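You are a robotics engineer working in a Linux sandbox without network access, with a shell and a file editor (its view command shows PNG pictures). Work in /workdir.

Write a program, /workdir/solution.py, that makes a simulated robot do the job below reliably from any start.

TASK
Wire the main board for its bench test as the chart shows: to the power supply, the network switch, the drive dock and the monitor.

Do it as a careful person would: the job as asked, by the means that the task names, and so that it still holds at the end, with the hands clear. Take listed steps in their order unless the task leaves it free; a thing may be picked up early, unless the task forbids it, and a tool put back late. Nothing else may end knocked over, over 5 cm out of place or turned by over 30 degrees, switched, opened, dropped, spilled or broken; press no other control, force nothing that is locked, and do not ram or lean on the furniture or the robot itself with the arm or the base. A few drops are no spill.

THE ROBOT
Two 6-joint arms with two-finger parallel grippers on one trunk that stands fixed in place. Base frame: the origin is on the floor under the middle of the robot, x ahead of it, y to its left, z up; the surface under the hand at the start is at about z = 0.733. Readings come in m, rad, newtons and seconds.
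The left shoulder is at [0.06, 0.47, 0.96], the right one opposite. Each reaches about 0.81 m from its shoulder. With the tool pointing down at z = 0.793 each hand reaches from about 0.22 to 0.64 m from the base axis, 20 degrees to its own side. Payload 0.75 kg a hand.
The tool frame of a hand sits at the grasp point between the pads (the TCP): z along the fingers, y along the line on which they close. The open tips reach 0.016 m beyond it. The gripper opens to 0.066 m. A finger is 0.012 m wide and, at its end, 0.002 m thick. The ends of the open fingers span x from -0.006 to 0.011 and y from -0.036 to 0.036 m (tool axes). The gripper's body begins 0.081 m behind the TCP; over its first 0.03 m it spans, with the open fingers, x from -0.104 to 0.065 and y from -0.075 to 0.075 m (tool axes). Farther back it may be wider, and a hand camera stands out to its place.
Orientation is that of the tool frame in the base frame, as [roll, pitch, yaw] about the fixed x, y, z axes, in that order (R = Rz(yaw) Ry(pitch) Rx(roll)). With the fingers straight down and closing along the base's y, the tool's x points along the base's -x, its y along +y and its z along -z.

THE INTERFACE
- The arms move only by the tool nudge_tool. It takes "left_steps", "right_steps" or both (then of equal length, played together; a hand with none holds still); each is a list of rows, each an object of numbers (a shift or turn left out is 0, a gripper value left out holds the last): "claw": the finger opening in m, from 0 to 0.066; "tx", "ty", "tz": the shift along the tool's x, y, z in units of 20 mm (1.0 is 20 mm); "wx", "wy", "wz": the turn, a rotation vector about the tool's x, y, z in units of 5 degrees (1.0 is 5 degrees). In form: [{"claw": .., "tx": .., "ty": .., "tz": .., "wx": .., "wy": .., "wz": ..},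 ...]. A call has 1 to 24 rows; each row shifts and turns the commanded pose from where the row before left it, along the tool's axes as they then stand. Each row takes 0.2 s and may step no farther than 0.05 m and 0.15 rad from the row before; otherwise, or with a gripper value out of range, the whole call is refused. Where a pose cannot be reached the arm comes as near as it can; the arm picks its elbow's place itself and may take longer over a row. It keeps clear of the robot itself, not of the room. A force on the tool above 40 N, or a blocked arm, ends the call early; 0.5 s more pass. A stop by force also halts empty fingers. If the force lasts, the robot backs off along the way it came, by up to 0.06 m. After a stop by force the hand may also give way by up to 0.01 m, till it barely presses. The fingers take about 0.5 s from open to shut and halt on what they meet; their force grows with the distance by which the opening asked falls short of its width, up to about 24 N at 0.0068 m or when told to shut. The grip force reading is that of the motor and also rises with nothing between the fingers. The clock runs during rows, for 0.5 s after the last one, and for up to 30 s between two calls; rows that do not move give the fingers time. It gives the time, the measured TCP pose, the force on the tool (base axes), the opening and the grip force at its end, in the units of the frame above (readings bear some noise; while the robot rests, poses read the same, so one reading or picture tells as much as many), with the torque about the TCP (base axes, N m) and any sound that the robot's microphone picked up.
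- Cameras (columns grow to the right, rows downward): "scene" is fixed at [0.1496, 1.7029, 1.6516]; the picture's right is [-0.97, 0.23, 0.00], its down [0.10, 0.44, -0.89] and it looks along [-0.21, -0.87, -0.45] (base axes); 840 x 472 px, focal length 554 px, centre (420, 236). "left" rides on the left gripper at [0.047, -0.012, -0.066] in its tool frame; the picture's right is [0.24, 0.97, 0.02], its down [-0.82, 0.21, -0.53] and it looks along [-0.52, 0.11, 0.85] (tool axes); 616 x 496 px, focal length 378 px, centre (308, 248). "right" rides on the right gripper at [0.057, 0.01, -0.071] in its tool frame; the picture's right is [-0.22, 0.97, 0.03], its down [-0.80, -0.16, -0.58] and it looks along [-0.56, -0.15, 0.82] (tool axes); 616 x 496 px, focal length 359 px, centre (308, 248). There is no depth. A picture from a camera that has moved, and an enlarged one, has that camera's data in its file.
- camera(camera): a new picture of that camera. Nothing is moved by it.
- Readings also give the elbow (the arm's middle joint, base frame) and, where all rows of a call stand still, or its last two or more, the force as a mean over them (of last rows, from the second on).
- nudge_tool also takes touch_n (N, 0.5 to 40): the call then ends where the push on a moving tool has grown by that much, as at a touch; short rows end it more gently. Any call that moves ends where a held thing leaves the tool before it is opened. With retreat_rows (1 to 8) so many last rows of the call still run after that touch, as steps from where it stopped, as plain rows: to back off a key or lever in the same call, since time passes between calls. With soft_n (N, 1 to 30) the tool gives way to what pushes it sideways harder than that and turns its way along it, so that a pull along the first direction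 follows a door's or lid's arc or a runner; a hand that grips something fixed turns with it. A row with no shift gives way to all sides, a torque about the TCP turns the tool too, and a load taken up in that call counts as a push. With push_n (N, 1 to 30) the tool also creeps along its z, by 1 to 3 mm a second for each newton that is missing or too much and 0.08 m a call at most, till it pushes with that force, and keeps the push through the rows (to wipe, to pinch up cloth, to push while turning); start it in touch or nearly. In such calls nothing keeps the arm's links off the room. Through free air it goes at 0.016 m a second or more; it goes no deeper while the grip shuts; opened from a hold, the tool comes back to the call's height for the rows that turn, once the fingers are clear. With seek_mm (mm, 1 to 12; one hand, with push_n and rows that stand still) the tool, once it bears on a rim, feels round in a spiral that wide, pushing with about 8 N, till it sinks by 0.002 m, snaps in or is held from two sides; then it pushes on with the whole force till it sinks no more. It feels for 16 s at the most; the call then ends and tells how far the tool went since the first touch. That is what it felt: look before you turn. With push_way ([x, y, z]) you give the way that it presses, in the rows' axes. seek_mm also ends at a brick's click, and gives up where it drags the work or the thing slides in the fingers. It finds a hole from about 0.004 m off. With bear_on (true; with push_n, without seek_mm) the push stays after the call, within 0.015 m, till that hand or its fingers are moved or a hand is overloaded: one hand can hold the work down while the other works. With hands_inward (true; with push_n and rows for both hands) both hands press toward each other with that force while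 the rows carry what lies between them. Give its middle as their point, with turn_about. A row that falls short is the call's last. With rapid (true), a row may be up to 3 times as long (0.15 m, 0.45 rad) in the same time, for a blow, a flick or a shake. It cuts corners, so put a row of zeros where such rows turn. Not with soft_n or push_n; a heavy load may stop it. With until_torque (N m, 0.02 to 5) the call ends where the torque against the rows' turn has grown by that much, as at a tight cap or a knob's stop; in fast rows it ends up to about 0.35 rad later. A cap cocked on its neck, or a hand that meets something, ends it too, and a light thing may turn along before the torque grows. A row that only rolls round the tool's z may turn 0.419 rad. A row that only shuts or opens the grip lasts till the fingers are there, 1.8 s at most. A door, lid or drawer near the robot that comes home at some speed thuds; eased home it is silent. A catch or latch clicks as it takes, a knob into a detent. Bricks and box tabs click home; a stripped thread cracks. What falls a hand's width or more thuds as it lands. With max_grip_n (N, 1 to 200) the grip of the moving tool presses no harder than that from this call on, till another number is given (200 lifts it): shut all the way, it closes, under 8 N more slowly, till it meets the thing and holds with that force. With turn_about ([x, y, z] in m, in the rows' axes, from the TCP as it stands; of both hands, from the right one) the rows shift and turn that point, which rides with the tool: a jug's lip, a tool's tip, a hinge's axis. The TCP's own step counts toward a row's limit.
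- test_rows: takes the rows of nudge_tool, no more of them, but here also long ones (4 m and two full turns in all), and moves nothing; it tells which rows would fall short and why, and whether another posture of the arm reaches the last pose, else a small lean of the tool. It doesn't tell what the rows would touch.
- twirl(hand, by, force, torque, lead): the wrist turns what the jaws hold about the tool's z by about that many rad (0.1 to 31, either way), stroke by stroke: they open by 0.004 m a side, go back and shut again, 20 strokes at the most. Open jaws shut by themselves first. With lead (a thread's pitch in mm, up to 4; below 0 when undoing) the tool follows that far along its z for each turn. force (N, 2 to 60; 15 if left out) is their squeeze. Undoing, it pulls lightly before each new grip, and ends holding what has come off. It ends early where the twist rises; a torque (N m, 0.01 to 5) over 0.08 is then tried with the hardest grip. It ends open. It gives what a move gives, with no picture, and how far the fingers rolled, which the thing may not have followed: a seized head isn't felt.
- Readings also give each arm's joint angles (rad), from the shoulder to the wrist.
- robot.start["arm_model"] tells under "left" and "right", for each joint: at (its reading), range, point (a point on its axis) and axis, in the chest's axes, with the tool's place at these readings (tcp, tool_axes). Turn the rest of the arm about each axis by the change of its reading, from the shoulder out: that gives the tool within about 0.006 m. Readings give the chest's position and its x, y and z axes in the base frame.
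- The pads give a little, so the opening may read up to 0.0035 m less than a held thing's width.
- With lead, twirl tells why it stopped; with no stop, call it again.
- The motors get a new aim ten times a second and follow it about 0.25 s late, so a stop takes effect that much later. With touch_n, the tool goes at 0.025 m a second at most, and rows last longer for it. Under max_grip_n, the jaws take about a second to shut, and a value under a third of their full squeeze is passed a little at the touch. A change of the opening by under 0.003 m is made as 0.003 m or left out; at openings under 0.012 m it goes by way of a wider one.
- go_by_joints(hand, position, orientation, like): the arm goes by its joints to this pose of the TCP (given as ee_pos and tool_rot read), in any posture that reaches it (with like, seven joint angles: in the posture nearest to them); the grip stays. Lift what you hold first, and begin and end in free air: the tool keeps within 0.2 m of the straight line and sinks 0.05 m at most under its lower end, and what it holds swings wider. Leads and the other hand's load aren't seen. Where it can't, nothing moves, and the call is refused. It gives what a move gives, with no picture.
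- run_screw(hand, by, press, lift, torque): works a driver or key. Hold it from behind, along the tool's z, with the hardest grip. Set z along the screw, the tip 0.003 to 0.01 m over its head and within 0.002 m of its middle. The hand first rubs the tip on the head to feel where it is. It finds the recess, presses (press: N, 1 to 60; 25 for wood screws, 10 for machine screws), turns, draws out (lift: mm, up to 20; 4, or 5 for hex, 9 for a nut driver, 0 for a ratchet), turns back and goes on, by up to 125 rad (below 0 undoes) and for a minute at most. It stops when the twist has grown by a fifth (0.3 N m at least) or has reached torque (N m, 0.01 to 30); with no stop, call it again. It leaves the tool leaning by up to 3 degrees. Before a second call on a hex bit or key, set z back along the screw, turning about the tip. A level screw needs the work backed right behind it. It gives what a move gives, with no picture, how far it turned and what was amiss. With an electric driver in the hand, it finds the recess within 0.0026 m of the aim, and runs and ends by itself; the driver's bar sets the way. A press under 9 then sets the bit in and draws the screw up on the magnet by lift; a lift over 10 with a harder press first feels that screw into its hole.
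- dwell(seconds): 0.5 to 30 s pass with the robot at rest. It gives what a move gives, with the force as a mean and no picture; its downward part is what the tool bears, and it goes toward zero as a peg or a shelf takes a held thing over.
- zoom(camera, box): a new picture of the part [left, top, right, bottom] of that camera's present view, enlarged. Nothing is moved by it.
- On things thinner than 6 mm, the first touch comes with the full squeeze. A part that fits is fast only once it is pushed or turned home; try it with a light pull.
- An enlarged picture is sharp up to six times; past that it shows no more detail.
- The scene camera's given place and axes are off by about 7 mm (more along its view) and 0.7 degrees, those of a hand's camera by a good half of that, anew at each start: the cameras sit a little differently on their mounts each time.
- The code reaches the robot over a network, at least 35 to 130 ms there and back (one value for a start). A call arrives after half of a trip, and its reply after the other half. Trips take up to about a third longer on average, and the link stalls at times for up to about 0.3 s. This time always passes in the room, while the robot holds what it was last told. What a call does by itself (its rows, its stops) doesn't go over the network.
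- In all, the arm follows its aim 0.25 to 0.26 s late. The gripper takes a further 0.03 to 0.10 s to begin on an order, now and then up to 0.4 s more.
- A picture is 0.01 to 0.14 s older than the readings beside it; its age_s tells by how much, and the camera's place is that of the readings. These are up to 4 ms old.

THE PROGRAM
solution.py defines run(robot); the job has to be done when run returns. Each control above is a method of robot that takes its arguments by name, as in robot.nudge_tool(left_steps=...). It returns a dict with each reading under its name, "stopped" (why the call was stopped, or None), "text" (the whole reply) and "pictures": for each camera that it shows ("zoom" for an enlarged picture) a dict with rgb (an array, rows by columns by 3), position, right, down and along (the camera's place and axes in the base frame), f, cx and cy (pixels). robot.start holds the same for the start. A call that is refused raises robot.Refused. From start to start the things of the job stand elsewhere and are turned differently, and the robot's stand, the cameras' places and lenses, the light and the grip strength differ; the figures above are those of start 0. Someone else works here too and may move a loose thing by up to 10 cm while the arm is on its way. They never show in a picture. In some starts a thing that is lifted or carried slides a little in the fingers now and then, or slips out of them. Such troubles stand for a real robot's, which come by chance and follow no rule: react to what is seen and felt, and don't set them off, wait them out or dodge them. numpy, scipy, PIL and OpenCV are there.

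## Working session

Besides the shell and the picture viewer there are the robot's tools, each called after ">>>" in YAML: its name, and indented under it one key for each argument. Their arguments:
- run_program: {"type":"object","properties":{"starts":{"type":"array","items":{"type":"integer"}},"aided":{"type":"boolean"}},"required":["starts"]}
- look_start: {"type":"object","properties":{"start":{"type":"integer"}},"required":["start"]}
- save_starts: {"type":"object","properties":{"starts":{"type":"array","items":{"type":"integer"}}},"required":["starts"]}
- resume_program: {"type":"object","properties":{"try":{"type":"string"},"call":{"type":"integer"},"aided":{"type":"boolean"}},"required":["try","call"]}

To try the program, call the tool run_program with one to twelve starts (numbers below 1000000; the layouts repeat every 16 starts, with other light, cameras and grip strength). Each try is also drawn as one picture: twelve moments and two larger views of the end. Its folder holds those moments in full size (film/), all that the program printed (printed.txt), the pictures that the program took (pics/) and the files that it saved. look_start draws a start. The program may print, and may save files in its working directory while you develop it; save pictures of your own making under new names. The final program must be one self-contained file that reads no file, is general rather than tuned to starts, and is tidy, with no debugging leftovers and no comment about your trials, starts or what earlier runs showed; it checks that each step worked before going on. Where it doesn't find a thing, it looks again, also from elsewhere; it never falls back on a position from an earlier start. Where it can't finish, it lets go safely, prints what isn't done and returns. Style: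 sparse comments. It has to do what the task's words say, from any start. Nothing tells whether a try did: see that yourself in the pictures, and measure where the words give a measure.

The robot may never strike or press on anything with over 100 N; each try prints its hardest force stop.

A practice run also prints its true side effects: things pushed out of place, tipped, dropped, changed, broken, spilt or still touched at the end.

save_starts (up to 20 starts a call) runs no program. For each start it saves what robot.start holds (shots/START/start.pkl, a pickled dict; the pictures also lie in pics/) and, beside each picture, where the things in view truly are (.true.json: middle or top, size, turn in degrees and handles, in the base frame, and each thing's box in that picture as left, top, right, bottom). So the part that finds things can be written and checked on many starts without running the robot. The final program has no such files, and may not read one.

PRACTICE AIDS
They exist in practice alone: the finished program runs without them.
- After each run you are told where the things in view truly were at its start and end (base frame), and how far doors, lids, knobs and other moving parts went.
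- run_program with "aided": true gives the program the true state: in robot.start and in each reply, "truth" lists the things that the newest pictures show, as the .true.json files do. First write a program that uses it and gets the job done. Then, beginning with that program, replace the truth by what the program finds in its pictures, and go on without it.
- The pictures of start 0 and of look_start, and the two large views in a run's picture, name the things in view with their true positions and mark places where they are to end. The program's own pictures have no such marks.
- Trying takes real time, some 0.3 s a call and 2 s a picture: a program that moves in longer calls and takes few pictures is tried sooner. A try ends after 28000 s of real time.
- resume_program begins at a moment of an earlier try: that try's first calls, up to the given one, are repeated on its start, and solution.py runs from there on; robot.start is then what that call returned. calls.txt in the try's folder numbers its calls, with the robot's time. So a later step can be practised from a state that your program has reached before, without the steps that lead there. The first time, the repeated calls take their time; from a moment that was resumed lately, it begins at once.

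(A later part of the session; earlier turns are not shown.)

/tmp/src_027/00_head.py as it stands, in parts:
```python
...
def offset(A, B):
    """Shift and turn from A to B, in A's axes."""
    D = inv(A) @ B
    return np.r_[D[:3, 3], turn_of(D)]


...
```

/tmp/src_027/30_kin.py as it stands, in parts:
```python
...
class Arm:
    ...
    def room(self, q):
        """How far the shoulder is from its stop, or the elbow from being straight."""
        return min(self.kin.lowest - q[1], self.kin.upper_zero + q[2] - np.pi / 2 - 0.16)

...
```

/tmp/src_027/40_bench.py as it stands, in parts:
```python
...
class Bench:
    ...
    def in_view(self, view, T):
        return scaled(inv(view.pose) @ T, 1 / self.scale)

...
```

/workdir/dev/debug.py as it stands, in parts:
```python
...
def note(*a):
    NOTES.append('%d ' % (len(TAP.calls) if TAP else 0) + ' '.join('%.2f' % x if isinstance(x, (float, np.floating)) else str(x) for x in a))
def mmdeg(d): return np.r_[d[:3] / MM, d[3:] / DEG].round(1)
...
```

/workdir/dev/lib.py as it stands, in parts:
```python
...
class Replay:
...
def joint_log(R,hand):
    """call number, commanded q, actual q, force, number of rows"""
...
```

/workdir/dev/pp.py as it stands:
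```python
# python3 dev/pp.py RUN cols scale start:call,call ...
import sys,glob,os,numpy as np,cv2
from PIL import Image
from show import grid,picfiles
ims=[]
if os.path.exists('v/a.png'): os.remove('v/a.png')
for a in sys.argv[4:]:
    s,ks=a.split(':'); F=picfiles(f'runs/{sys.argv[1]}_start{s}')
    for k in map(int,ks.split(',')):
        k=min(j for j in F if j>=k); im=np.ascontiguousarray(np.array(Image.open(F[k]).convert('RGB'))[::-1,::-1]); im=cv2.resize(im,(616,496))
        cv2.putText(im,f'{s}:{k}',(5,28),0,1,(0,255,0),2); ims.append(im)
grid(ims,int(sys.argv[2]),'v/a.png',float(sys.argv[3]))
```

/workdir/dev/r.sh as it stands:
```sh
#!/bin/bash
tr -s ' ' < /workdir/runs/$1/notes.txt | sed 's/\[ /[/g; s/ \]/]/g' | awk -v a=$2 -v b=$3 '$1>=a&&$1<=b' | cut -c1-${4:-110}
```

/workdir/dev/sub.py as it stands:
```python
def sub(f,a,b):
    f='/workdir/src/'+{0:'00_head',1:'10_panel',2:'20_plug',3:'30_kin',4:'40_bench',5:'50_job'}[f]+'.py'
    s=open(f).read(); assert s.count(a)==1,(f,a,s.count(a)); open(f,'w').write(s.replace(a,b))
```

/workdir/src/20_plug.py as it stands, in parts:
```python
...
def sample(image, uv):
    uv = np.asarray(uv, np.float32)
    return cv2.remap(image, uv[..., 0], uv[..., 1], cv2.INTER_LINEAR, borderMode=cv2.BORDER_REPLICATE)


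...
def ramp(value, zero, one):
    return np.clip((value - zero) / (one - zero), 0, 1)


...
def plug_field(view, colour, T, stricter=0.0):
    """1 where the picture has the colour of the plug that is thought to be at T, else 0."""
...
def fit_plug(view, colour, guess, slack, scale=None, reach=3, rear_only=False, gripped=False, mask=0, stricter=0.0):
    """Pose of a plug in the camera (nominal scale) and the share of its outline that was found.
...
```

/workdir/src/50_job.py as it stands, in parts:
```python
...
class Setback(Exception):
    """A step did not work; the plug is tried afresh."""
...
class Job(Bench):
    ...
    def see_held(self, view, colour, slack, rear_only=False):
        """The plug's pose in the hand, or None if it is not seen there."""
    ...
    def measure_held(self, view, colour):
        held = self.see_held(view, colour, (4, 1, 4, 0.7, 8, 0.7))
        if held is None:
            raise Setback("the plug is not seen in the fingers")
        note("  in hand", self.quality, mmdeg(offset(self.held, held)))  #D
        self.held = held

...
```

View /workdir/v/a.png

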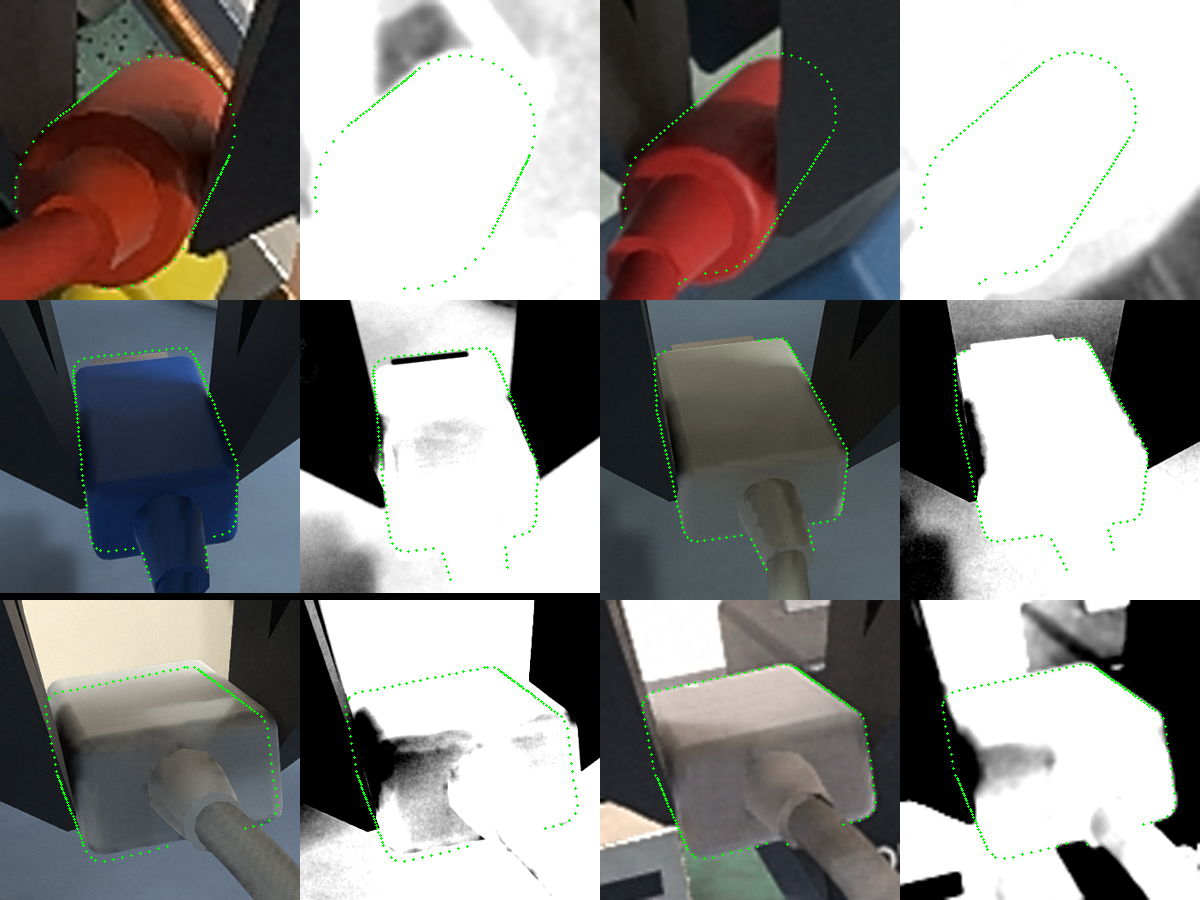

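```bash
cd /workdir/dev && grep -n "laden" ../src/50_job.py | cut -c1-140; cat > t.py <<'E'
from sub import sub
sub(2,'''def plug_field(view, colour, T):''','''def plug_field(view, colour, T, stricter=0.0):''')
sub(2,'''    own = np.percentile(sample(tint, uv), 30 if colour == "red" else 60)
''','''    own = max(0.28, np.percentile(sample(tint, uv), 30)) if colour == "red" else np.percentile(sample(tint, uv), 60)
''')
sub(2,'''    field = ramp(tint, own - far * unit, own - near * unit)
''','''    field = ramp(tint, own - far * unit * (1 - stricter), own - near * unit * (1 - 1.3 * stricter))
''')
sub(2,'''rear_only=False, gripped=False, mask=0):''','''rear_only=False, gripped=False, mask=0, stricter=0.0):''')
sub(2,'''plug_field(view, colour, T), mask''','''plug_field(view, colour, T, stricter), mask''')
sub(5,'''        T, quality = fit_plug(view, colour, self.in_view(view, arm.pose @ guess), slack, self.scale,
                              rear_only=rear_only, gripped=True)
''','''        fit = functools.partial(fit_plug, view, colour, self.in_view(view, arm.pose @ guess), slack, self.scale,
                                rear_only=rear_only, gripped=True)
        T, quality = fit()
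        if quality < 0.7:
            T, quality = max((T, quality), fit(stricter=0.5), key=lambda result: result[1])
''')
E
python3 t.py; python3 evheld.py red,yellow,blue,white
```

```text
64:    def gap(self, arm, T, opening, without=None, laden=False):
66:        if laden:
82:            gaps = [min(self.gap(arm, T, arm.width, laden=arm is self.carrier), self.gap_to_other(arm, T, arm.width))
red 197 q 0.95 rms [0.29 0.12 0.44 0.05 1.   0.21] abs [1.52 0.24 1.28 0.1  2.37 0.53] 
     
yellow 161 q 0.91 rms [0.26 0.12 0.26 0.16 1.13 0.2 ] abs [1.   0.2  1.41 0.33 2.73 0.41] 
     
blue 181 q 0.94 rms [0.4  0.16 0.27 0.24 0.69 0.27] abs [1.09 0.26 0.9  0.43 1.61 0.49] 
     163/s43 q0.24 x[0] y0.0 a0.0 | 164/s43 q0.64 x[0 2 0 3] y1.1 a2.8
white 178 q 0.87 rms [0.41 0.17 0.32 0.17 0.63 0.22] abs [1.11 0.27 0.86 0.36 1.29 0.44] 
     54/s38 q0.50 x[4 3 3 3] y0.6 a0.6 | 74/s40 q0.69 x[ 2  0 -3  1  1] y0.8 a0.9 | 111/s34 q0.73 x[4 1 1 0] y0.5 a0.7 | 145/s41 q0.37 x[0] y0.0 a0.0 | 146/s41 q0.43 x[-3] y0.2 a1.6 | 147/s41 q0.71 x[ 0  0 -1  0] y1.8 a2.7
```

```bash
cd /workdir/dev && cat > t.py <<'E'
from sub import sub
sub(5,'''    def measure_held(self, view, colour):
        held = self.see_held(view, colour, (4, 1, 4, 0.7, 8, 0.7))
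        if held is None:
            raise Setback("the plug is not seen in the fingers")
        note("  in hand", self.quality, mmdeg(offset(self.held, held)))  #D
        self.held = held
''','''    def measure_held(self, view, colour):
        held = self.see_held(view, colour, (4, 1, 4, 0.7, 8, 0.7))
        note("  in hand", self.quality, held is None or mmdeg(offset(self.held, held)))  #D
        if held is not None:
            self.held = held
        return held is not None
''')
sub(5,'''            if gap > 0.01:
                self.measure_held(view, end.colour)
            else:
''','''            if gap > 0.01:
                if not self.measure_held(view, end.colour) and not gaps:
                    raise Setback("the plug is not seen in the fingers")
            else:
''')
E
python3 t.py; cd ..; dev/r.sh 027_start43 240 277 130; python3 dev/s.py 027_start32 027_start34 027_start36 | grep -v red | grep '@' | cut -c1-160
```

```text
240 in hand 0.68 [2. -0.8 -0.5 -0.1 -4.3 -3.2]
240 panel 23 [-0.3 0.2 -0.5 0. -0. 0.1]
243 in hand 0.91 [-1.2 0.4 0.9 -1.3 1.9 1.6]
243 line 0.91 9 [-26.8 -1.7 0.3 -1.4 2.3 0.8]
245 in hand 0.79 [2.4 0.3 -1.7 -0.7 -1.2 -0.7]
245 line 0.79 9 [-9.4 -0.8 -2.7 -0.7 -0.8 -0.4]
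247 line 0.57 10 [-5.6 -1.3 -0.6 -0.2 0.4 0.3]
249 line 0.62 11 [-3.3 -1.6 0.3 -0.3 -0. -0.4]
251 line 0.49 11 [-4.4 1.1 0. 0.3 0. -0.2]
253 f 0 [-7 13 1] 0.53 11 [-9.4 0.2 -1.9 0.4 0.3] dev [-21.6 0.4 1.9] slip 0.09 side 0.00
255 f 0 [3 -10 -6] 0.55 11 [-5.9 0.8 -0.6 0.1 0.2] dev [-21.7 0.5 2.] slip -1.01 side -0.04
257 f 2 [-7 10 1] 0.40 11 [-5.3 1.2 -0.8 0.2 0.1] dev [-21.6 0.4 1.9] slip 0.00 side 0.00
259 f 3 [-9 10 1] 0.40 11 [-4.9 1. -0.8 0.2 0.2] dev [-21.7 0.4 1.9] slip 0.00 side -0.00
261 f 5 [-13 15 -1] 0.44 12 [-4.6 0.7 -0.9 0.3 0.2] dev [-21.6 0.5 2.] slip -1.73 side -0.87
263 f 6 [-1 -5 -3] 0.29 12 [-3.5 0.4 -0.9 -0.2 -0.5] dev [-20. -0.5 2.6] slip 0.00 side -1.62
265 f 7 [-14 15 -1] 0.29 12 [-3.1 0.2 -0.8 0.2 -0.4] dev [-19.1 -1. 2.8] slip 0.00 side -0.81
267 f 6 [-12 10 -1] 0.23 12 [-3. 0.2 -0.8 0.2 -0.8] dev [-16.9 -1.2 3.3] slip 0.00 side -0.40
269 f 7 [-8 3 0] 0.25 12 [-2.9 0.2 -0.9 0.1 -0.8] dev [-14.1 -1.5 3.8] slip 0.00 side -0.20
271 f 7 [-14 14 0] 0.25 12 [-2.8 0.2 -0.9 0.2 -0.5] dev [-10.8 -1.8 4.3] slip 0.00 side -0.10
273 f 7 [-14 13 -1] 0.38 12 [-2.8 0.2 -0.8 0.1 -0.5] dev [-6.2 -1. 4.7] slip 0.00 side -0.05
274 f 7 [-14 13 -1] 0.35 12 [-2.8 0.2 -0.8 0.1 -0.4] dev [-6.2 -1. 4.7] slip 0.00 side -0.03
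274 SETBACK the plug did not go home
277 ===== board blue
202 switch-yellow L20/0.0 f:10x3N d-5.6 dev[14 -1 0] @259 the plug did not go home
233 board-blue lk:2 @250 a lead is caught
869 board-white R35/1.0 hold:21 line:14 @955 the plug could not be lined up
966 board-white R10/5.1 @979 the plug is no longer where it was seen
974 board-white R15/5.9 hold:16 line:14 @1066 the plug could not be lined up
```

```bash
cd /workdir; dev/r.sh 027_start32 232 260 120; dev/r.sh 027_start34 915 955 100;  dev/r.sh 027_start36 1030 1066 100; cd dev; cat > q.py <<'E'
exec(open('lib.py').read())
d,h,a,b=sys.argv[1],sys.argv[2],int(sys.argv[3]),int(sys.argv[4])
R=Replay('/workdir/runs/'+d)
arm,L=joint_log(R,h)
for k,qc,q,f,n,t in L:
    if a<=k<=b:
        print(k,n,qc.round(3),q.round(3),f.round().astype(int),'room %.3f'%arm.room(qc))
E
python3 q.py 027_start43 left 268 275; python3 q.py 027_start32 left 252 260; cd ..; rm -f v/a.png; python3 dev/pp.py 027 4 0.55 32:258 34:935,941,950 36:1040,1050,1060 43:273
```

```text
234 in hand 1.00 [0. 0. 0.1 -0.1 -0.8 -0.1]
234 line 1.00 6 [-25.2 1.3 -1. 0.1 -0.9 -0.6]
236 in hand 1.00 [-0. -0. 0. 0. 0.1 -0.]
236 line 1.00 7 [-12. -0.8 -1. -0.2 -0.1 0.5]
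238 line 1.00 8 [-3.1 1.9 -0.9 -0.1 0. -0.]
240 line 1.00 8 [-2. 0.7 -0.5 0.3 0.1 -0.2]
242 f 1 [-13 10 0] 1.00 8 [-13.9 -1.7 -0.2 0.1 -0.] dev [0.8 0.1 0.1] slip -0.01 side 0.00
244 f 0 [-11 6 2] 1.00 8 [-11.9 0.9 -0.5 -0.1 -0.1] dev [0.6 -0.1 0.2] slip -0.02 side 0.00
246 f 0 [-9 7 2] 1.00 9 [-10.4 -0.3 0.1 0.3 0.] dev [0.5 -0.1 0.1] slip -0.01 side -0.30
248 f 2 [-7 3 1] 1.00 11 [-9.6 -0.1 0.1 0.1 -0.] dev [0.5 -0.2 0.1] slip -0.03 side 0.00
250 f 3 [-15 10 2] 1.00 11 [-8.8 -0.1 0. 0.1 -0.1] dev [1.1 -0.7 0.2] slip -0.01 side -0.00
252 f 3 [-19 11 2] 1.00 11 [-8.6 -0. -0. 0. -0.4] dev [2.8 -1.6 0.5] slip 0.01 side 0.00
254 f 3 [-8 4 2] 1.00 11 [-8.1 -0.1 0. 0.1 -0.4] dev [6.2 -2.7 1.1] slip -0.04 side 0.00
256 f 2 [-16 9 1] 1.00 11 [-8.1 -0.3 -0. -0. 1.1] dev [13.6 0.1 0.2] slip -0.03 side 0.00
258 f 3 [-10 5 5] 1.00 13 [-5.6 -0.2 0.1 0.4 0.4] dev [14.4 -1.1 0.3] slip -0.03 side -0.00
259 f 3 [-10 5 5] 1.00 12 [-5.6 -0.2 -0.1 0.4 0.3] dev [14.2 -0.9 0.3] slip -0.03 side 0.00
259 SETBACK the plug did not go home
927 pressing 21.04 1.67 [-1. 1.6 0.5 -0.3 -0.5 -0.] [-2.5 0.2 30.1]
929 in hand 0.78 [0.1 -0.7 -1.3 0.1 2.8 -1.5]
929 line 0.78 5 [-25.3 -1.6 -1. -0. 2.7 -0.9]
931 in hand 0.67 [-0. -0.1 -0. 0.1 -0. -0.3]
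931 line 0.67 5 [-17.5 3.9 -2.7 0.3 0.6 0.1]
933 line 0.67 5 [-13.2 7.2 -3.5 -0.4 0.5 0.5]
935 line 0.75 5 [-11.5 7.6 -3.3 -0.3 0.4 1.3]
937 line 0.72 6 [-11.9 6.9 -3.5 -0.1 0.2 1.5]
939 line 0.85 5 [-11.5 6. -1.3 0.2 0.1 0.5]
941 line 0.79 4 [-10.9 6.2 -1.5 0.1 0.1 0.4]
943 line 0.75 4 [-8.9 8.1 -0.6 0.8 0.3 0.5]
945 line 0.77 5 [-10. 5.6 -1.1 -0.2 0.1 0.6]
947 line 0.74 4 [-9.6 6.8 -1.2 0.2 0.2 0.9]
949 line 0.79 6 [-9.6 5.2 -1.1 -0.2 0.2 0.6]
951 line 0.70 6 [-8.2 5.5 -0.3 0. -0. 0.7]
953 line 0.77 6 [-8.7 5. -0.9 0. 0.1 0.7]
955 line 0.70 6 [-8.1 5.5 -0.4 -0.2 0.2 0.5]
955 SETBACK the plug could not be lined up
1038 pressing 16.34 1.36 [-1.5 1.2 0.7 -0.1 -0.5 -0.2] [-3.5 3.7 20.8]
1040 in hand 0.79 [0.2 -0.2 -0.1 0.1 -0.2 -0.3]
1040 line 0.79 8 [-24.9 -0.2 0.8 0.2 -0.1 -0.1]
1042 in hand 0.79 [-0.1 -0. 0. -0. 0.1 -0.1]
1042 line 0.79 8 [-17.6 6. -1.6 -0.1 0.6 0.2]
1044 line 0.72 8 [-12.7 9.3 -2.1 -0.3 0.5 1.5]
1046 line 0.72 6 [-9.1 10.3 1.1 0.1 0.1 1.1]
1048 line 0.72 7 [-9.4 8.5 -1. 0.1 -0.1 1.4]
1050 line 0.70 7 [-7.6 7.9 -0.6 -0.1 0.1 1.3]
1052 line 0.72 6 [-9.2 5.7 -0.5 0.2 0.1 0.4]
1054 line 0.70 5 [-6.4 5.7 -0.6 0.2 -0.1 0.7]
1056 line 0.70 6 [-6.9 4.8 -1. -0. 0.1 0.7]
1058 line 0.70 5 [-7.1 3.8 0.1 -0.1 0.1 0.3]
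1060 line 0.70 5 [-6.4 3.9 0.8 0.1 -0. -0.]
1062 line 0.68 4 [-5.5 3.2 0.2 0.1 -0.1 0.3]
1064 line 0.68 4 [-6.4 2.9 0.3 -0.1 0.1 0.1]
1066 line 0.68 4 [-4.5 3.3 -0.5 0. 0. 0.3]
1066 SETBACK the plug could not be lined up
268 1 [ 0.89  1.14  0.57 -0.4   1.27  1.2 ] [ 0.94  1.15  0.6  -0.38  1.27  1.2 ] [-8  2  0] room 0.080
270 1 [ 0.88  1.16  0.52 -0.4   1.3   1.19] [ 0.93  1.17  0.56 -0.38  1.29  1.2 ] [-16  12   0] room 0.054
272 1 [ 0.88  1.19  0.46 -0.4   1.33  1.18] [ 0.93  1.19  0.51 -0.38  1.31  1.19] [-16  11  -1] room 0.024
275 1 [ 0.93  1.17  0.49 -0.38  1.32  1.19] [ 0.93  1.19  0.52 -0.38  1.3   1.19] [ 13 -17  -2] room 0.047
253 1 [ 0.61  1.11  0.58 -0.    1.39  0.62] [0.63 1.13 0.57 0.   1.42 0.62] [-8  4  2] room 0.107
255 1 [ 0.61  1.16  0.49 -0.01  1.44  0.62] [ 0.62  1.17  0.5  -0.    1.45  0.62] [-16   9   1] room 0.060
257 1 [0.6  1.21 0.38 0.   1.5  0.59] [0.61 1.24 0.37 0.01 1.52 0.6 ] [-10   6   5] room 0.005
260 1 [0.61 1.2  0.38 0.01 1.51 0.6 ] [0.61 1.23 0.39 0.   1.5  0.6 ] [ 3 -1  1] room 0.016
```

View /workdir/v/a.png

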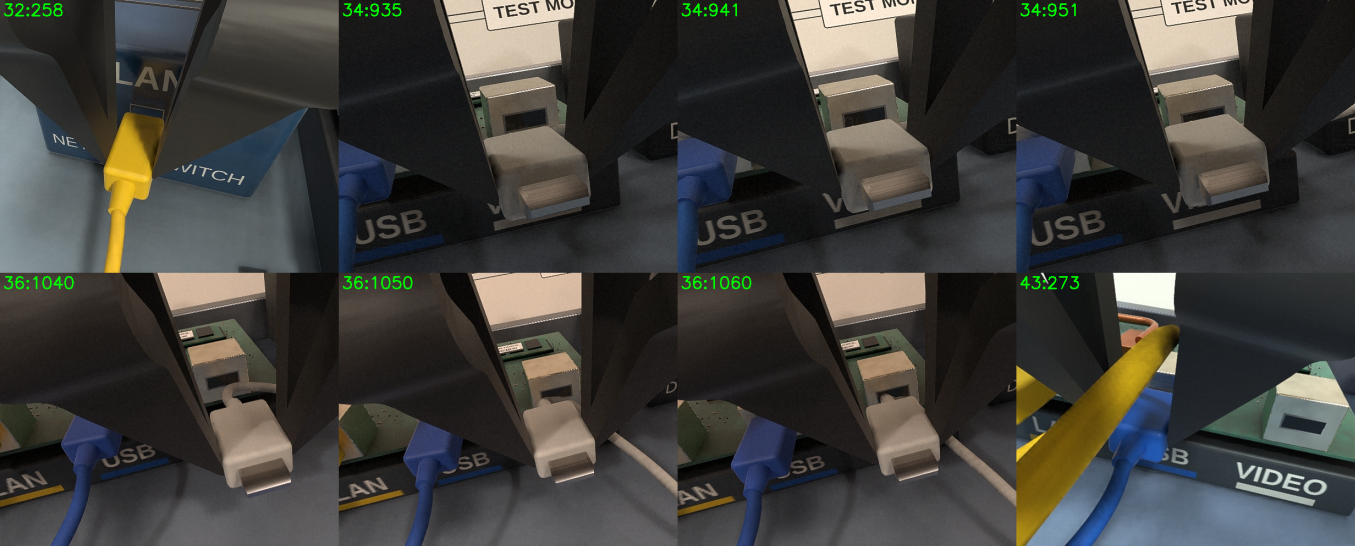

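```bash
cd /workdir; dev/r.sh 027_start34 869 900 150; dev/r.sh 027_start34 966 1010 150 | head -24; dev/r.sh 027_start36 974 1000 150; grep -h " white \[" runs/027_start34/notes.txt runs/027_start36/notes.txt | cut -c1-150 | head -20; cat dev/mklying.py dev/evlying.py
```

```text
869 ===== board white
874 white [('0.53', '(348 -231 743.7 h38.7)'), ('0.30', '(374 -339 744.2 h-128.9)')]
874 plan right cost 1.00 pitch 35.00 open 32.64 
878 lying 0.83 [-0.8 0.1 -0. 1.3 0.9 -0.6]
880 lying 0.85 [0.1 0. -0. 0.1 0.4 -0.1]
883 down [1.1 -1.2 -1. -0.2 -0.1 -0.1]
884 width -1.14
886 in hand 0.55 [0.9 0.2 0.1 0.8 0.4 0.4]
966 ===== board white
971 panel 17 [-0.9 -0.3 0.2 0.2 -0. 0.5]
972 inspect board white 0.14 [0.8 1.3 0. 0. 0. -0.1]
972 inspect board white 0.07 [-1.2 1.4 -0.1 0.9 -6.6 -13.5]
974 white [('0.46', '(438 -127 744.9 h-149.8)')]
974 plan right cost 5.19 pitch 10.00 open 32.64 
979 lying 0.30 [1.5 1.5 1.4 3.4 3.4 6.6]
979 SETBACK the plug is no longer where it was seen
980 ===== board white
986 panel 18 [0. -0.3 0. 0.2 -0. -0.]
987 inspect board white 0.10 [3.1 -0. -0. -0. -0. -0.7]
987 inspect board white 0.07 [-4.2 2.3 -0.3 0.1 -1. -11.9]
989 white [('0.16', '(297 -199 744.6 h152.6)'), ('0.11', '(436 -129 747.4 h-160.3)')]
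991 white [('0.55', '(438 -129 744.8 h-156.5)'), ('0.16', '(297 -199 744.6 h152.6)'), ('0.01', '(532 -405 744.4 h-177.2)')]
991 plan right cost 1.00 pitch 35.00 open 32.64 
996 lying 1.00 [-0.9 0.8 -0.7 0.1 1.1 1.]
1000 lying 0.99 [0.3 -0.2 -0.2 -0. 0.2 -0.]
1003 down [-0.8 -0.4 -0. 0.1 0.3 -0.2]
1004 width -1.14
1006 in hand 0.73 [2.8 -0.6 -1.2 0.6 -0.3 0.6]
974 ===== board white
979 white [('0.34', '(443 -267 751.5 h-142.5)')]
979 plan right cost 5.99 pitch 15.00 open 36.99 
984 lying 0.84 [0.4 -0. 0.3 0.6 1.4 0.3]
987 lying 0.85 [0.1 0.1 0.1 0.3 0.4 -0.]
988 down [-0.6 -0.1 0. 0.1 0. -0.1]
989 width -0.99
991 in hand 0.75 [-1.4 0.6 0. -0.1 0.6 2.]
36 white [('2.26', '(392 -316 743.9 h50.5)'), ('0.20', '(348 -231 744.5 h38.9)'), ('0.01', '(498 -407 744.4 h115.7)')]
874 white [('0.53', '(348 -231 743.7 h38.7)'), ('0.30', '(374 -339 744.2 h-128.9)')]
974 white [('0.46', '(438 -127 744.9 h-149.8)')]
989 white [('0.16', '(297 -199 744.6 h152.6)'), ('0.11', '(436 -129 747.4 h-160.3)')]
991 white [('0.55', '(438 -129 744.8 h-156.5)'), ('0.16', '(297 -199 744.6 h152.6)'), ('0.01', '(532 -405 744.4 h-177.2)')]
1133 white [('0.53', '(412 -124 743.9 h124.3)')]
36 white [('1.10', '(483 -315 751.8 h33.7)'), ('1.65', '(469 -241 751.8 h24.4)')]
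678 white [('0.55', '(484 -315 751.7 h33.7)'), ('0.34', '(470 -241 751.4 h25.1)'), ('0.01', '(555 -544 752.1 h-46.7)')]
979 white [('0.34', '(443 -267 751.5 h-142.5)')]
1085 white [('0.55', '(454 -238 752.1 h175.8)')]
# dataset of picks: run, colour, find view call, refit calls, true pose numbers
exec(open('lib.py').read())
import re
out=[]
for d in sys.argv[1:]:
    R,J=job_of(d); cur=None; seen=[]
    for l in open(f'/workdir/runs/{d}/notes.txt'):
        w=l.split()
        if len(w)<2: continue
        if w[1]=='=====': cur=dict(run=d,colour=w[-1],find=[],refit=[],q=[])
        elif cur and w[1] in CHART: cur['find'].append(int(w[0]))
        elif cur and w[1]=='lying':
            cur['refit'].append(int(w[0])); cur['q'].append(float(w[2]))
            if len(cur['refit'])==1:
                v=view_at(R,J,int(w[0])); p=apply(v.arm.pose,FINGERTIP)
                T=[t for k in cur['find']+cur['refit'] for t in R.truth(k) if t['name']==cur['colour']+' plug']
                if not T: continue
                t=min(T[::-1],key=lambda t:norm((t['centre']-p)[:2])); cur['true']=t; cur['miss']=norm((t['centre']-p)[:2])
                if all(norm(np.subtract(t['centre'],s))>.003 for s in seen): out.append(cur); seen.append(t['centre'])
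                pitch=90-t.get('tilt',90); w_,h_,L=t['size']; H=np.ptp(t['foot_top_z'])
                r=np.arange(0,46); cur['pitch']=pitch; cur['roll']=r[np.argmin(abs(L*abs(np.sin(pitch*DEG))+(w_*np.sin(r*DEG)+h_*np.cos(r*DEG))*np.cos(pitch*DEG)-H))]
                cur['foot']=(t['foot_top_z'][0]-J.table)*1000
pickle.dump(out,open('lying.pkl','wb'))
for d in sys.argv[1:]:
    print(d,'; '.join('%d%s p%d r%d f%.0f q%.1f%s'%(c['refit'][0],c['colour'][0],c['pitch'],c['roll'],c['foot'],c['q'][0],' MISS'*int(c['miss']>.04)) for c in out if c['run']==d))
exec(open('lib.py').read())
D=pickle.load(open('lying.pkl','rb')); cache={}; E=[]
for c in D[int(sys.argv[1])::2]:
    if c['miss']>.04 or c['foot']>10: continue
    if c['run'] not in cache: cache={c['run']:job_of(c['run'])}
    R,J=cache[c['run']]; t=c['true']; col=c['colour']
    def err(T):
        p=apply(T,((CHART[col].tip-40)/2e3*J.scale,0,0)); return np.r_[(p-t['centre'])*1e3,wrap(heading_of(T)-(t['yaw']+90)*DEG)/DEG,-np.arcsin(T[2,0])/DEG-c['pitch']]
    P,dbt=J.loose_plugs([view_at(R,J,k) for k in c['find'][-3:]],col); P=[T for T in P if norm(err(T)[:2])<30]
    tag='%s:%d%s p%d r%d'%(c['run'][2:].replace('_start','_'),c['refit'][0],col[0],c['pitch'],c['roll'])
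    if not P: print(tag,'not found',len(c['find']),NOTES[-1][:80]); continue
    v=view_at(R,J,c['refit'][0]); v.opening=width_at(R,v.arm,c['refit'][0]); v.arm.look=lambda *a:v
    try: T=J.refit_lying(v.arm,col,P[0])
    except Setback: print(tag,'refit failed',err(P[0]).round(),NOTES[-1]); continue
    q=float(NOTES[-1].split()[2]); e=err(T); E.append(np.r_[e,q])
    if q<.8 or abs(e[3:]).max()>5 or abs(e[2]-2)>3: print(tag,q,err(P[0]).round(),e.round())
print(len(E),np.mean(E,0),np.std(E,0))
```

```bash
cd /workdir; dev/r.sh 027_start32 202 233 150 | grep -v tow; python3 dev/s.py 027_start32 | grep switch | cut -c1-160; grep -m2 "'switch'" runs/027_start32/notes.txt | cut -c1-250; dev/r.sh 027_start42 36 208 130 | grep -n -B4 -A3 -E "stopped|lost" | cut -d- -f2- | head -60
```

```text
202 ===== switch yellow
207 yellow [('0.55', '(541 86 741.5 h-9.0)'), ('0.52', '(518 58 741.6 h6.8)')]
207 plan left cost 0.07 pitch 20.00 open 26.60 
211 lying 0.97 [-0.4 -0.1 0.4 -2.2 0.1 -0.7]
213 lying 0.79 [0.3 0.3 -0.4 1. -0.2 0.3]
216 down [-0.8 0.4 -0.2 0.1 0.2 -0.4]
217 width -1.20
219 in hand 0.98 [0.2 0.1 0.4 -0.1 0.1 0.2]
226 lookout [-40. 45.5 49.1] 22
227 in hand 0.97 [-0.1 0.1 0.2 -0. -14.6 0.6]
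227 panel 24 [0.1 0.1 -0. -0. -0. 0.1]
202 switch-yellow L20/0.0 f:10x3N d-5.6 dev[14 -1 0] @259 the plug did not go home
262 switch-yellow i:1.00/-5.4 L25/0.1 f:11x15N d-1.1 dev[17 2 -4]
36 {'board': '(534 -79 778.4 h0.1)', 'switch': '(571 117 778.4 h-1.3)', 'supply': '(542 304 778.4 h-6.6)', 'dock': '(540 -281 778.4 h3.3)', 'monitor': '(537 -420 778.4 h-5.3)'}
118 f 8 [-16 -16 2] 0.89 14 [-6. 0.3 0.3 0. -0.1] dev [1.2 2.9 0.] slip -0.03 side 0.00
120 f 9 [-9 0 1] 0.81 16 [-5.9 -0. 0.8 -0.2 0.6] dev [4.4 3.1 -0.5] slip -0.06 side 0.00
121 brace [-2.72 -0.33 1.91] [-12.5 7.1 33.4]
123 f 10 [-14 -15 2] 0.81 17 [-5.7 -0. 0.8 -0.1 0.8] dev [6.1 3.8 -0.8] slip -0.01 side 0.00
46:124 ! stopped in row 1 (left hand): the force on the tool passed its limit at 40 N (the readings are from after the stop); the com
47:124 ! hold lost
130 f 7 [-15 -15 7] 0.87 14 [-5.7 0.2 0.8 0.1 0.] dev [5.9 3.5 -0.8] slip -0.05 side 0.00
132 f 7 [-13 -11 6] 0.85 16 [-5.7 0. 0.7 -0.2 1.2] dev [9.4 4.5 -1.7] slip -0.06 side 0.00
134 f 8 [-16 -20 6] 0.91 16 [-5.6 0.3 0.8 0. 0.] dev [10.3 5.2 -1.8] slip -0.03 side 0.00
-
166 f 31 [-24 -20 2] 0.77 15 [-3. 0.8 -0.7 -0.1 -0.3] dev [10.6 6.2 -1.4] slip -0.63 side 0.00
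168 f 33 [-23 -23 0] 0.72 17 [-1.8 0.8 1.4 -0.3 -1.7] dev [13. 8.4 0.2] slip -0.87 side 0.00
169 ! heard: snap
170 f 33 [-24 -23 4] 0.78 18 [0.5 0.9 1. -0.5 -0.5] dev [14.4 12.5 1.] slip -1.33 side 0.00
70:171 ! stopped in row 1 (right hand): the force on the tool passed its limit at 40 N (the readings are from after the stop); the co
172 f 33 [3 10 5] 0.77 15 [1. 0.6 0.7 -0.6 -1.] dev [14.8 11.7 1.3] slip -1.50 side 0.00
175 pull 3 [12 19 -4] 0.79 15 [0.9 0.3 0.7 -0.4 0.4] dev [14.6 11.3 1.3] slip -1.47 side 0.00
177 pull 3 [2 2 -3] 0.77 15 [0.8 0.1 0.8 -0.1 -0.] dev [13.2 9.8 1.9] slip -1.43 side -1.28
```

```bash
cd /workdir; for x in "42 432 577" "46 1085 1240" "41 265 404"; do set -- $x; dev/r.sh 027_start$1 $2 $3 110 | grep -B3 -A2 -E "stopped" ; echo; done; dev/r.sh 027_start47 1100 1296 110 | awk 'NR%2==0' | cut -c1-100 | head -60
```

```text
559 f 12 [-22 5 2] 1.00 6 [-0.9 0.9 1.3 -0.3 1.7] dev [-6.2 4.4 -1.] slip -1.79 side -0.00
560 brace [-0.73 0.23 4.51] [-15. -12.8 27.3]
562 f 12 [-21 4 3] 1.00 6 [-0.5 1. 1.3 -0.4 1.8] dev [-2.8 5.5 -2.3] slip -2.01 side -0.00
563 ! stopped in row 1 (right hand): the force on the tool passed its limit at 40 N (the readings are from aft
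563 ! hold lost
569 f 6 [-26 7 9] 1.00 6 [-0.5 0.8 1.3 1.4 3.] dev [1. 6.4 -3.8] slip -2.09 side -0.00
571 f 9 [-35 10 13] 1.00 6 [-0.4 0. 0.5 2.8 1.1] dev [0.5 2.8 -2.9] slip -2.12 side -0.00
572 ! stopped in row 1 (left hand): the force on the tool passed its limit at 40 N (the readings are from afte
573 f 8 [4 -3 2] 1.00 6 [-0.8 0.1 0.9 3.3 1.9] dev [1.7 0.1 -2.9] slip -2.15 side -0.00
577 ===== supply red

1204 f 20 [-32 -12 6] 0.90 2 [0.9 0.4 -0.2 -0. 0.4] dev [6. 1. 1.6] slip -0.37 side -0.00
1206 f 22 [-30 -8 5] 0.92 2 [0.8 0.4 -0.1 -0. 0.4] dev [6. 0.9 1.6] slip -0.38 side -0.00
1208 f 23 [-25 -7 7] 0.96 2 [1. 0.4 -0. -0.1 0.4] dev [5.9 1. 1.6] slip -0.45 side -0.00
1209 ! stopped in row 5 (right hand): the force on the tool passed its limit at 40 N (the readings are from af
1210 f 25 [-3 -3 4] 0.92 2 [0.9 0.2 0.2 0. 0.2] dev [5.9 0.8 1.7] slip -0.71 side -0.00
1220 panel 19 [-0.8 0.1 0.8 -0. 0.1 -0.]

368 ! heard: snap
369 f 15 [-21 6 1] 0.87 11 [-0.6 -0.3 -0.3 -0.3 0.] dev [5.5 -0.5 -14.9] slip -0.45 side 0.00
371 f 17 [-26 8 3] 0.87 11 [-0.5 -0.3 -0.3 -0.2 0.] dev [5.6 -0.5 -14.9] slip -0.48 side 0.00
372 ! stopped in row 1 (right hand): the force on the tool passed its limit at 40 N (the readings are from aft
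377 pull 1 [10 -9 -3] 0.89 10 [-0.6 -0.1 -0.1 -0.5 0.3] dev [4.8 -1.2 -14.7] slip -0.47 side 0.00
379 pull 2 [9 -6 -4] 0.91 11 [-0.5 -0.2 -0.3 -0.5 0.6] dev [3.1 0.2 -14.6] slip -0.47 side -0.23

1104 in hand 0.90 [0.4 -0.2 -0.2 0.1 -0.5 0.2]
1112 in hand 0.86 [-0.4 0. 0.1 0. 1. -0.9]
1118 hold 2.40 [16.41 27.05 13.35] [0.85 0.95 1.06 -0.01 0.45 0.01]
1139 in hand 0.88 [-0.2 0.2 0. 0. 0.5 -0.3]
1141 in hand 0.98 [-0.1 0.1 0.1 0.1 -0. 0.2]
1143 line 1.00 5 [-4.8 1.6 -1.6 0.3 -0.3 0.5]
1147 f 1 [-4 5 3] 1.00 5 [-9.3 -1.9 -2.1 0.1 -1.3] dev [-23.6 3.2 -3.4] slip -0.07 side 0.00
1151 f 1 [-3 3 1] 1.00 4 [-9.7 -1.3 -0.2 0. -0.1] dev [-23.5 2.7 -3.6] slip -0.07 side 0.30
1155 f 2 [1 -5 -4] 1.00 4 [-9.7 0. 0.6 -0.2 -0.4] dev [-22.8 2.5 -3.4] slip -0.08 side 0.65
1159 f 2 [3 -8 -8] 1.00 4 [-8.4 0.2 0.4 -0.3 -0.7] dev [-22.9 2.6 -2.9] slip -0.24 side 1.05
1163 f 4 [-6 3 4] 1.00 5 [-7.5 -0.1 0.7 -0.1 0.8] dev [-22.9 2.6 -3.5] slip -0.20 side 0.85
1167 f 6 [-8 3 5] 1.00 5 [-7.3 0.1 0.6 -0.3 -0.3] dev [-22.5 2.6 -3.5] slip -0.23 side 0.92
1171 f 4 [-6 5 4] 1.00 5 [-6.3 -0.9 0. -0.1 0.] dev [-23.1 2.9 -3.4] slip -0.23 side 0.61
1175 f 7 [-11 5 6] 1.00 5 [-5.9 -0.8 -0.1 0.1 -0.3] dev [-22.8 2.8 -3.5] slip -0.32 side 2.17
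1179 f 9 [-12 5 5] 1.00 5 [-4.9 -0.6 -0.3 -0.1 -0.4] dev [-22.9 2.9 -3.3] slip -0.43 side 1.52
1183 f 12 [-13 1 3] 0.97 5 [-4.2 -0.3 0. -0.3 -0.4] dev [-22.9 3.3 -3.4] slip -0.62 side 1.11
1187 f 14 [-14 2 4] 1.00 5 [-3.8 0.2 0.3 -0. -0.4] dev [-22.4 2.9 -3.5] slip -0.80 side 0.28
1191 f 16 [-17 7 7] 1.00 5 [-1. 0.1 0.7 -0.2 -0.] dev [-22.3 2.8 -3.9] slip -1.05 side 0.07
1195 f 17 [-14 5 4] 0.97 5 [0.1 0.9 1.3 -0.5 0.1] dev [-18.6 1.4 -4.1] slip -1.34 side 0.02
1198 f 17 [-17 9 7] 0.97 0 [6.3 2. 1. -0.6 0.4] dev [-18.6 1.4 -4.1] slip -1.99 side 0.01
1202 f 18 [-18 9 7] 0.91 0 [13.6 -0.1 1. -0.5 -0.4] dev [-18.6 1.4 -4.1] slip -2.69 side 0.00
1206 f 19 [-20 11 8] 0.94 0 [15.9 -0.4 1.3 -0.3 -0.6] dev [-18.6 1.4 -4.1] slip -2.90 side 0.00
1210 f 20 [-18 11 6] 0.91 0 [23.4 -1.5 1.1 -0.6 -0.6] dev [-18.6 1.4 -4.1] slip -3.98 side 0.00
1214 f 22 [-18 10 6] 0.94 0 [25.6 -2.2 1.2 -0.5 -0.9] dev [-18.6 1.4 -4.1] slip -4.18 side 0.00
1218 f 24 [-19 9 5] 0.91 0 [31.5 -2.8 1.5 -0.5 -0.7] dev [-18.6 1.4 -4.1] slip -5.08 side 0.00
1222 f 24 [-14 2 3] 0.94 0 [33.2 -3.2 1.4 -0.7 -0.9] dev [-18.6 1.4 -4.1] slip -5.18 side 0.00
1236 panel 21 [-0.1 -0.3 0.8 -0.1 0. -0.]
1239 panel 16 [-0.3 -1. 0.5 -0.2 0. -0.1]
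1287 panel 10 [14.6 -5.5 0.3 -0.1 -0. -7.2]
1290 panel 20 [-1.7 -0.7 1.3 -0.1 -0. 0.]
1293 panel 17 [-6.1 -1.4 2.2 -0.1 -0.1 -0.8]
1296 PLUGGED 8 dict_values([2, 1, 1, 1, 1, 1, 1, 5])
```

```bash
cd /workdir/dev; cat > t.py <<'E'
import pickle,glob,sys,re
from collections import Counter
C=Counter()
for d in sorted(glob.glob('../runs/027_*')):
    st,calls,tr=pickle.load(open(d+'/log.pkl','rb'))
    heads=[(int(l.split()[0]),'-'.join(l.split()[2:])) for l in open(d+'/notes.txt') if '=====' in l]
    out=[]
    for k,(n,kw,r) in enumerate(calls):
        m=re.findall(r'heard: (.*)',r.get('text',''))
        if m:
            C[n,m[0]]+=1; out.append(f"{k+1}:{[h for c,h in heads if c<=k][-1]}"+('' if m[0]=='snap' else '('+m[0]+')')+('' if n=='nudge_tool' else '['+n+']'))
    print(d[-2:],len(out),' '.join(out))
print(C)
E
python3 t.py; cat tr.py
```

```text
32 6 117:supply-red 195:monitor-white 294:switch-yellow 415:board-blue 604:board-yellow 1016:dock-blue
33 8 112:board-yellow 278:board-blue 519:supply-red 631:monitor-white 711:switch-yellow 1016:board-red 1144:dock-blue 1272:board-white
34 8 118:board-yellow 226:switch-yellow 351:board-blue 457:dock-blue 832:supply-red 1118:board-white 1203:monitor-white 1533:board-red
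35 7 140:board-yellow 252:switch-yellow 365:board-blue 490:monitor-white 798:supply-red 1186:dock-blue 1291:board-white
36 6 106:switch-yellow 200:board-blue 296:board-yellow 467:board-red 733:monitor-white 1201:board-white
41 8 140:dock-blue 226:board-blue 368:board-yellow 585:supply-red 779:board-white 851:monitor-white 1001:switch-yellow 1109:board-red
42 8 169:board-yellow 301:switch-yellow 396:board-blue 792:supply-red 889:monitor-white 992:dock-blue 1109:board-white 1193:board-red
43 8 111:board-yellow 324:board-blue 516:dock-blue 636:supply-red 743:board-white 833:monitor-white 952:switch-yellow 1044:board-red
44 8 124:board-yellow 280:board-blue 618:monitor-white 858:switch-yellow 1227:dock-blue 1330:board-white 1556:supply-red 1786:board-red
45 7 93:board-yellow 245:board-blue 337:dock-blue 430:supply-red 554:board-white 788:switch-yellow 969:board-red
46 7 110:board-yellow 242:board-blue 478:supply-red 591:monitor-white 721:switch-yellow 980:board-red 1078:dock-blue
47 7 186:board-blue 333:board-yellow 454:dock-blue 543:supply-red 643:board-white 741:monitor-white 859:switch-yellow
Counter({('nudge_tool', 'snap'): 88})
import pickle,sys,numpy as np
st,calls,tr=pickle.load(open(f'/workdir/runs/{sys.argv[1]}/log.pkl','rb'))
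for k in map(int,sys.argv[3:]):
    for t in calls[k-1][2].get('truth') or []:
        if any(w in t['name'] for w in sys.argv[2].split(',')):
            print(k,t['name'][:14],(np.array(t['centre'])*1e3).round().astype(int),t.get('yaw',''),t.get('tilt',''),(np.array(t.get('corners',[]))*1e3).round().astype(int).tolist() or '', [k for k in t if k not in('name','centre','yaw','tilt','corners','box','size','foot_top_z','top_z')] or '')
```

```bash
cd /workdir/dev; cat pu.py; python3 pu.py 027_start45 620 660 | cut -c1-150; python3 pu.py 027_start46 1180 1212 | cut -c1-150;  python3 pu.py 027_start47 725 745 | cut -c1-150; ls ../runs/027_start45; tail -c 1500 ../runs/027_start45/printed.txt
```

```text
# push log with the true plug against the true device: RUN from to [every]
import pickle,sys,re,numpy as np
d=f'/workdir/runs/{sys.argv[1]}'; st,calls,tr=pickle.load(open(d+'/log.pkl','rb')); a,b=map(int,sys.argv[2:4]); ev=int(sys.argv[4]) if len(sys.argv)>4 else 1
n=0
for l in open(d+'/notes.txt'):
    l=' '.join(l.split()).replace('[ ','[').replace(' ]',']'); w=l.split()
    if len(w)<2 or not w[0].isdigit(): continue
    k=int(w[0])
    if w[1]=='=====' and k<=b: name,col=w[-2:]
    if not a<=k<=b: continue
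    if w[1] in('f','pull'):
        n+=1
        if n%ev: continue
        g=re.findall(r'\[([^\]]*)\]',l); T=calls[k-1][2].get('truth') or []; h=calls[k-1][1]['camera']; p=calls[k-2][2][h+'_ee_pos']
        P=[t for t in T if t['name']==col+' plug']; D=[t for t in T if name in t['name']]
        t=min(P,key=lambda t:np.linalg.norm(np.subtract(t['centre'],p))) if P else None
        tt=''
        if t:
            yaw,tilt=t['yaw'],t['tilt']
            if yaw>0: yaw-=180; tilt=180-tilt
            tt='| z%.0f p%d'%(t['centre'][2]*1e3,tilt-90)+(' y%.0f'%(yaw-D[0]['yaw']) if D else '')
        print(k,w[2]+('w' if len(calls[k-2][1][h+'_steps'])>4 else ''),f'[{g[0]}] [{g[1]}] [%s]'%' '.join('%.0f'%float(x) for x in g[2].split()),'s'+w[-3][:-1],tt)
    elif w[1] in('!','SETBACK'): print(l[:60])
621 4 [-9 -1 3] [-7. -0.5 -0. 0.1 -0.3] [0 -0 0] s-0.0 | z789 p1 y-1
623 5 [-11 -1 2] [-6.9 -0.5 -0.1 0.1 -0.3] [0 -0 0] s-0.0 | z789 p1 y-1
625 5 [-13 -1 2] [-6.5 -0.3 0. 0.2 -0.3] [0 -0 0] s-0.0 | z789 p0 y-1
627 3 [-14 0 4] [-6.4 -0.4 -0. 0.3 0.1] [0 -0 0] s-0.0 | z789 p0 y0
629 5 [-15 0 5] [-6.2 -0.2 -0. 0.3 -0.5] [0 -0 0] s-0.0 | z789 p0 y-1
631 7 [-15 0 0] [-6.2 -0.3 -0. 0.2 0.] [1 0 0] s-0.0 | z789 p0 y0
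633 8 [-14 0 1] [-6.1 -0.2 0. 0.2 0.1] [2 -0 0] s-0.0 | z789 p0 y0
635 9 [-15 0 -1] [-6. -0.2 0. 0.4 0.1] [5 0 0] s-0.0 | z789 p0 y0
637 9 [-11 0 -2] [-6. -0.2 0. 0.2 0.1] [9 0 0] s-0.0 | z789 p0 y0
639 7 [-11 0 -3] [-5.9 -0.2 0. -0.2 0.1] [15 0 0] s-0.1 | z789 p1 y0
641 7 [-11 -1 -2] [-5.9 -0.2 -0. -0.3 0.2] [21 0 0] s-0.0 | z789 p1 y0
643 9 [-17 0 2] [-5.3 -0. -0. -0. -0.6] [23 -1 1] s-0.1 | z789 p1 y0
645 12 [-22 -1 5] [-4. -0.1 0. 0.4 -0.] [23 -1 1] s-0.0 | z789 p0 y0
647 13 [-27 0 6] [-3.7 -0.1 0. 0.5 -0.2] [24 -1 1] s-0.1 | z789 p0 y0
649 14w [-19 1 0] [-1.2 -0.1 0. -0.3 0.3] [23 -0 1] s-0.1 | z789 p1 y1
651 16 [-26 0 2] [0.2 -0.1 0. 0.1 -0.2] [23 -1 1] s-0.1 | z789 p0 y0
653 18 [-29 0 5] [0.3 -0.1 0. 0.4 0.] [23 -1 1] s-0.1 | z789 p0 y0
655 20w [-26 0 6] [0.3 -0.1 0. 0.2 0.] [23 -1 1] s-0.1 | z789 p0 y0
657 23w [-28 0 6] [0.3 -0.1 0. 0.2 0.] [24 -1 1] s-0.1 | z789 p0 y0
659 24w [-36 0 6] [0.4 -0.1 0.1 0.2 -0.] [24 -1 1] s-0.1 | z789 p0 y0
1181 10w [-19 -9 1] [-3.7 0.2 0.4 -0.1 -0.4] [-2 2 -3] s-0.0 | z787 p0 y-1
1183 11 [-20 -11 1] [-1.1 0.2 0.4 0. 0.6] [-2 2 -3] s-0.0 | z787 p0 y0
1185 11 [-22 -12 3] [0.3 0.2 0.4 -0.1 0.2] [-1 2 -2] s-0.0 | z787 p0 y-1
1188 12 [-22 -11 2] [0.3 0.1 0.5 -0. -0.2] [1 2 -1] s-0.1 | z787 p0 y-1
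1190 12 [-18 -7 2] [0.1 0. 0.5 -0.1 -0.1] [3 2 0] s-0.1 | z787 p0 y-1
1193 13 [-21 -8 1] [0.7 0. 0.6 -0.3 0.3] [5 2 1] s-0.1 | z787 p0 y-1
1196 14 [-22 -8 3] [0.9 0.2 0.1 0.1 -0.1] [6 1 1] s-0.2 | z787 p0 y0
1198 15 [-22 -6 6] [0.5 0.1 0.4 0.2 -0.2] [6 1 2] s-0.2 | z787 p0 y0
1200 17w [-12 3 -1] [0.8 0.3 -0.2 -0.2 0.4] [6 1 2] s-0.3 | z787 p0 y0
1202 18w [-25 -6 5] [0.8 0.4 -0.1 0. 0.4] [6 1 2] s-0.3 | z787 p0 y0
1204 20w [-32 -12 6] [0.9 0.4 -0.2 -0. 0.4] [6 1 2] s-0.3 | z787 p0 y0
1206 22w [-30 -8 5] [0.8 0.4 -0.1 -0. 0.4] [6 1 2] s-0.3 | z787 p0 y0
1208 23w [-25 -7 7] [1. 0.4 -0. -0.1 0.4] [6 1 2] s-0.4 | z787 p0 y0
1209 ! stopped in row 5 (right hand): the force on the tool 
1210 25w [-3 -3 4] [0.9 0.2 0.2 0. 0.2] [6 1 2] s-0.7 | z787 p0 y0
726 4 [-6 -3 -4] [-7. -0.4 -1.4 0.3 -0.1] [0 6 -2] s-0.1 | z779 p3 y0
728 6 [-14 -2 2] [-6.3 -0.2 -1.4 0.6 0.2] [0 6 -2] s-0.1 | z779 p3 y1
730 8 [-13 -1 1] [-6.3 -0.2 -1.4 0.4 -0.2] [1 5 -2] s-0.1 | z779 p3 y0
732 8w [-9 -1 -2] [-6.2 -0. -1.5 -0.5 -0.9] [3 3 -1] s-0.1 | z779 p4 y0
734 12 [-16 -2 -2] [-6.1 -0.1 -1.4 0.3 -0.8] [4 2 -0] s-0.1 | z779 p3 y-1
736 14 [-18 -2 -2] [-5.5 -0.2 -1.4 0.3 0.2] [4 2 0] s-0.1 | z779 p3 y1
738 16 [-19 -1 -2] [-5.4 -0.2 -1.4 0.2 0.2] [4 2 0] s-0.1 | z779 p3 y1
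740 16w [-18 0 -3] [-2.6 -0.1 -0.3 -0.7 -0.1] [4 2 -0] s-0.4 | z780 p2 y0
741 ! heard: snap
742 18 [-29 -2 4] [0.1 -0. -0.2 -0. -0.] [4 2 0] s-0.4 | z780 p1 y0
743 ! stopped in row 1 (right hand): the force on the tool p
744 18 [-2 -1 5] [0.3 -0. -0.3 0.8 0.1] [4 1 -0] s-0.6 | z780 p1 y0
calls.txt
film
film.png
log.pkl
notes.txt
pics
printed.txt
solution.py
```

```bash
cd /workdir; python3 - <<'E'
import pickle
st,calls,tr=pickle.load(open('runs/027_start47/log.pkl','rb'))
print([(k+1,c[1]['camera'][0]) for k,c in enumerate(calls) if c[0]=='camera' and k>1236])
E
rm -f v/a.png; python3 dev/pp.py 027 4 0.55 47:1195,1198,1242,1244,1246,1248,1250,1254
```

```text
[(1239, 'r'), (1242, 'r'), (1244, 'r'), (1246, 'r'), (1248, 'r'), (1250, 'r'), (1252, 'r'), (1254, 'r'), (1256, 'r'), (1258, 'r'), (1260, 'r'), (1262, 'r'), (1264, 'r'), (1266, 'r'), (1268, 'r'), (1273, 'l'), (1275, 'l'), (1277, 'l'), (1279, 'l'), (1281, 'l'), (1283, 'l'), (1285, 'l'), (1287, 'l'), (1290, 'l'), (1293, 'l')]
```

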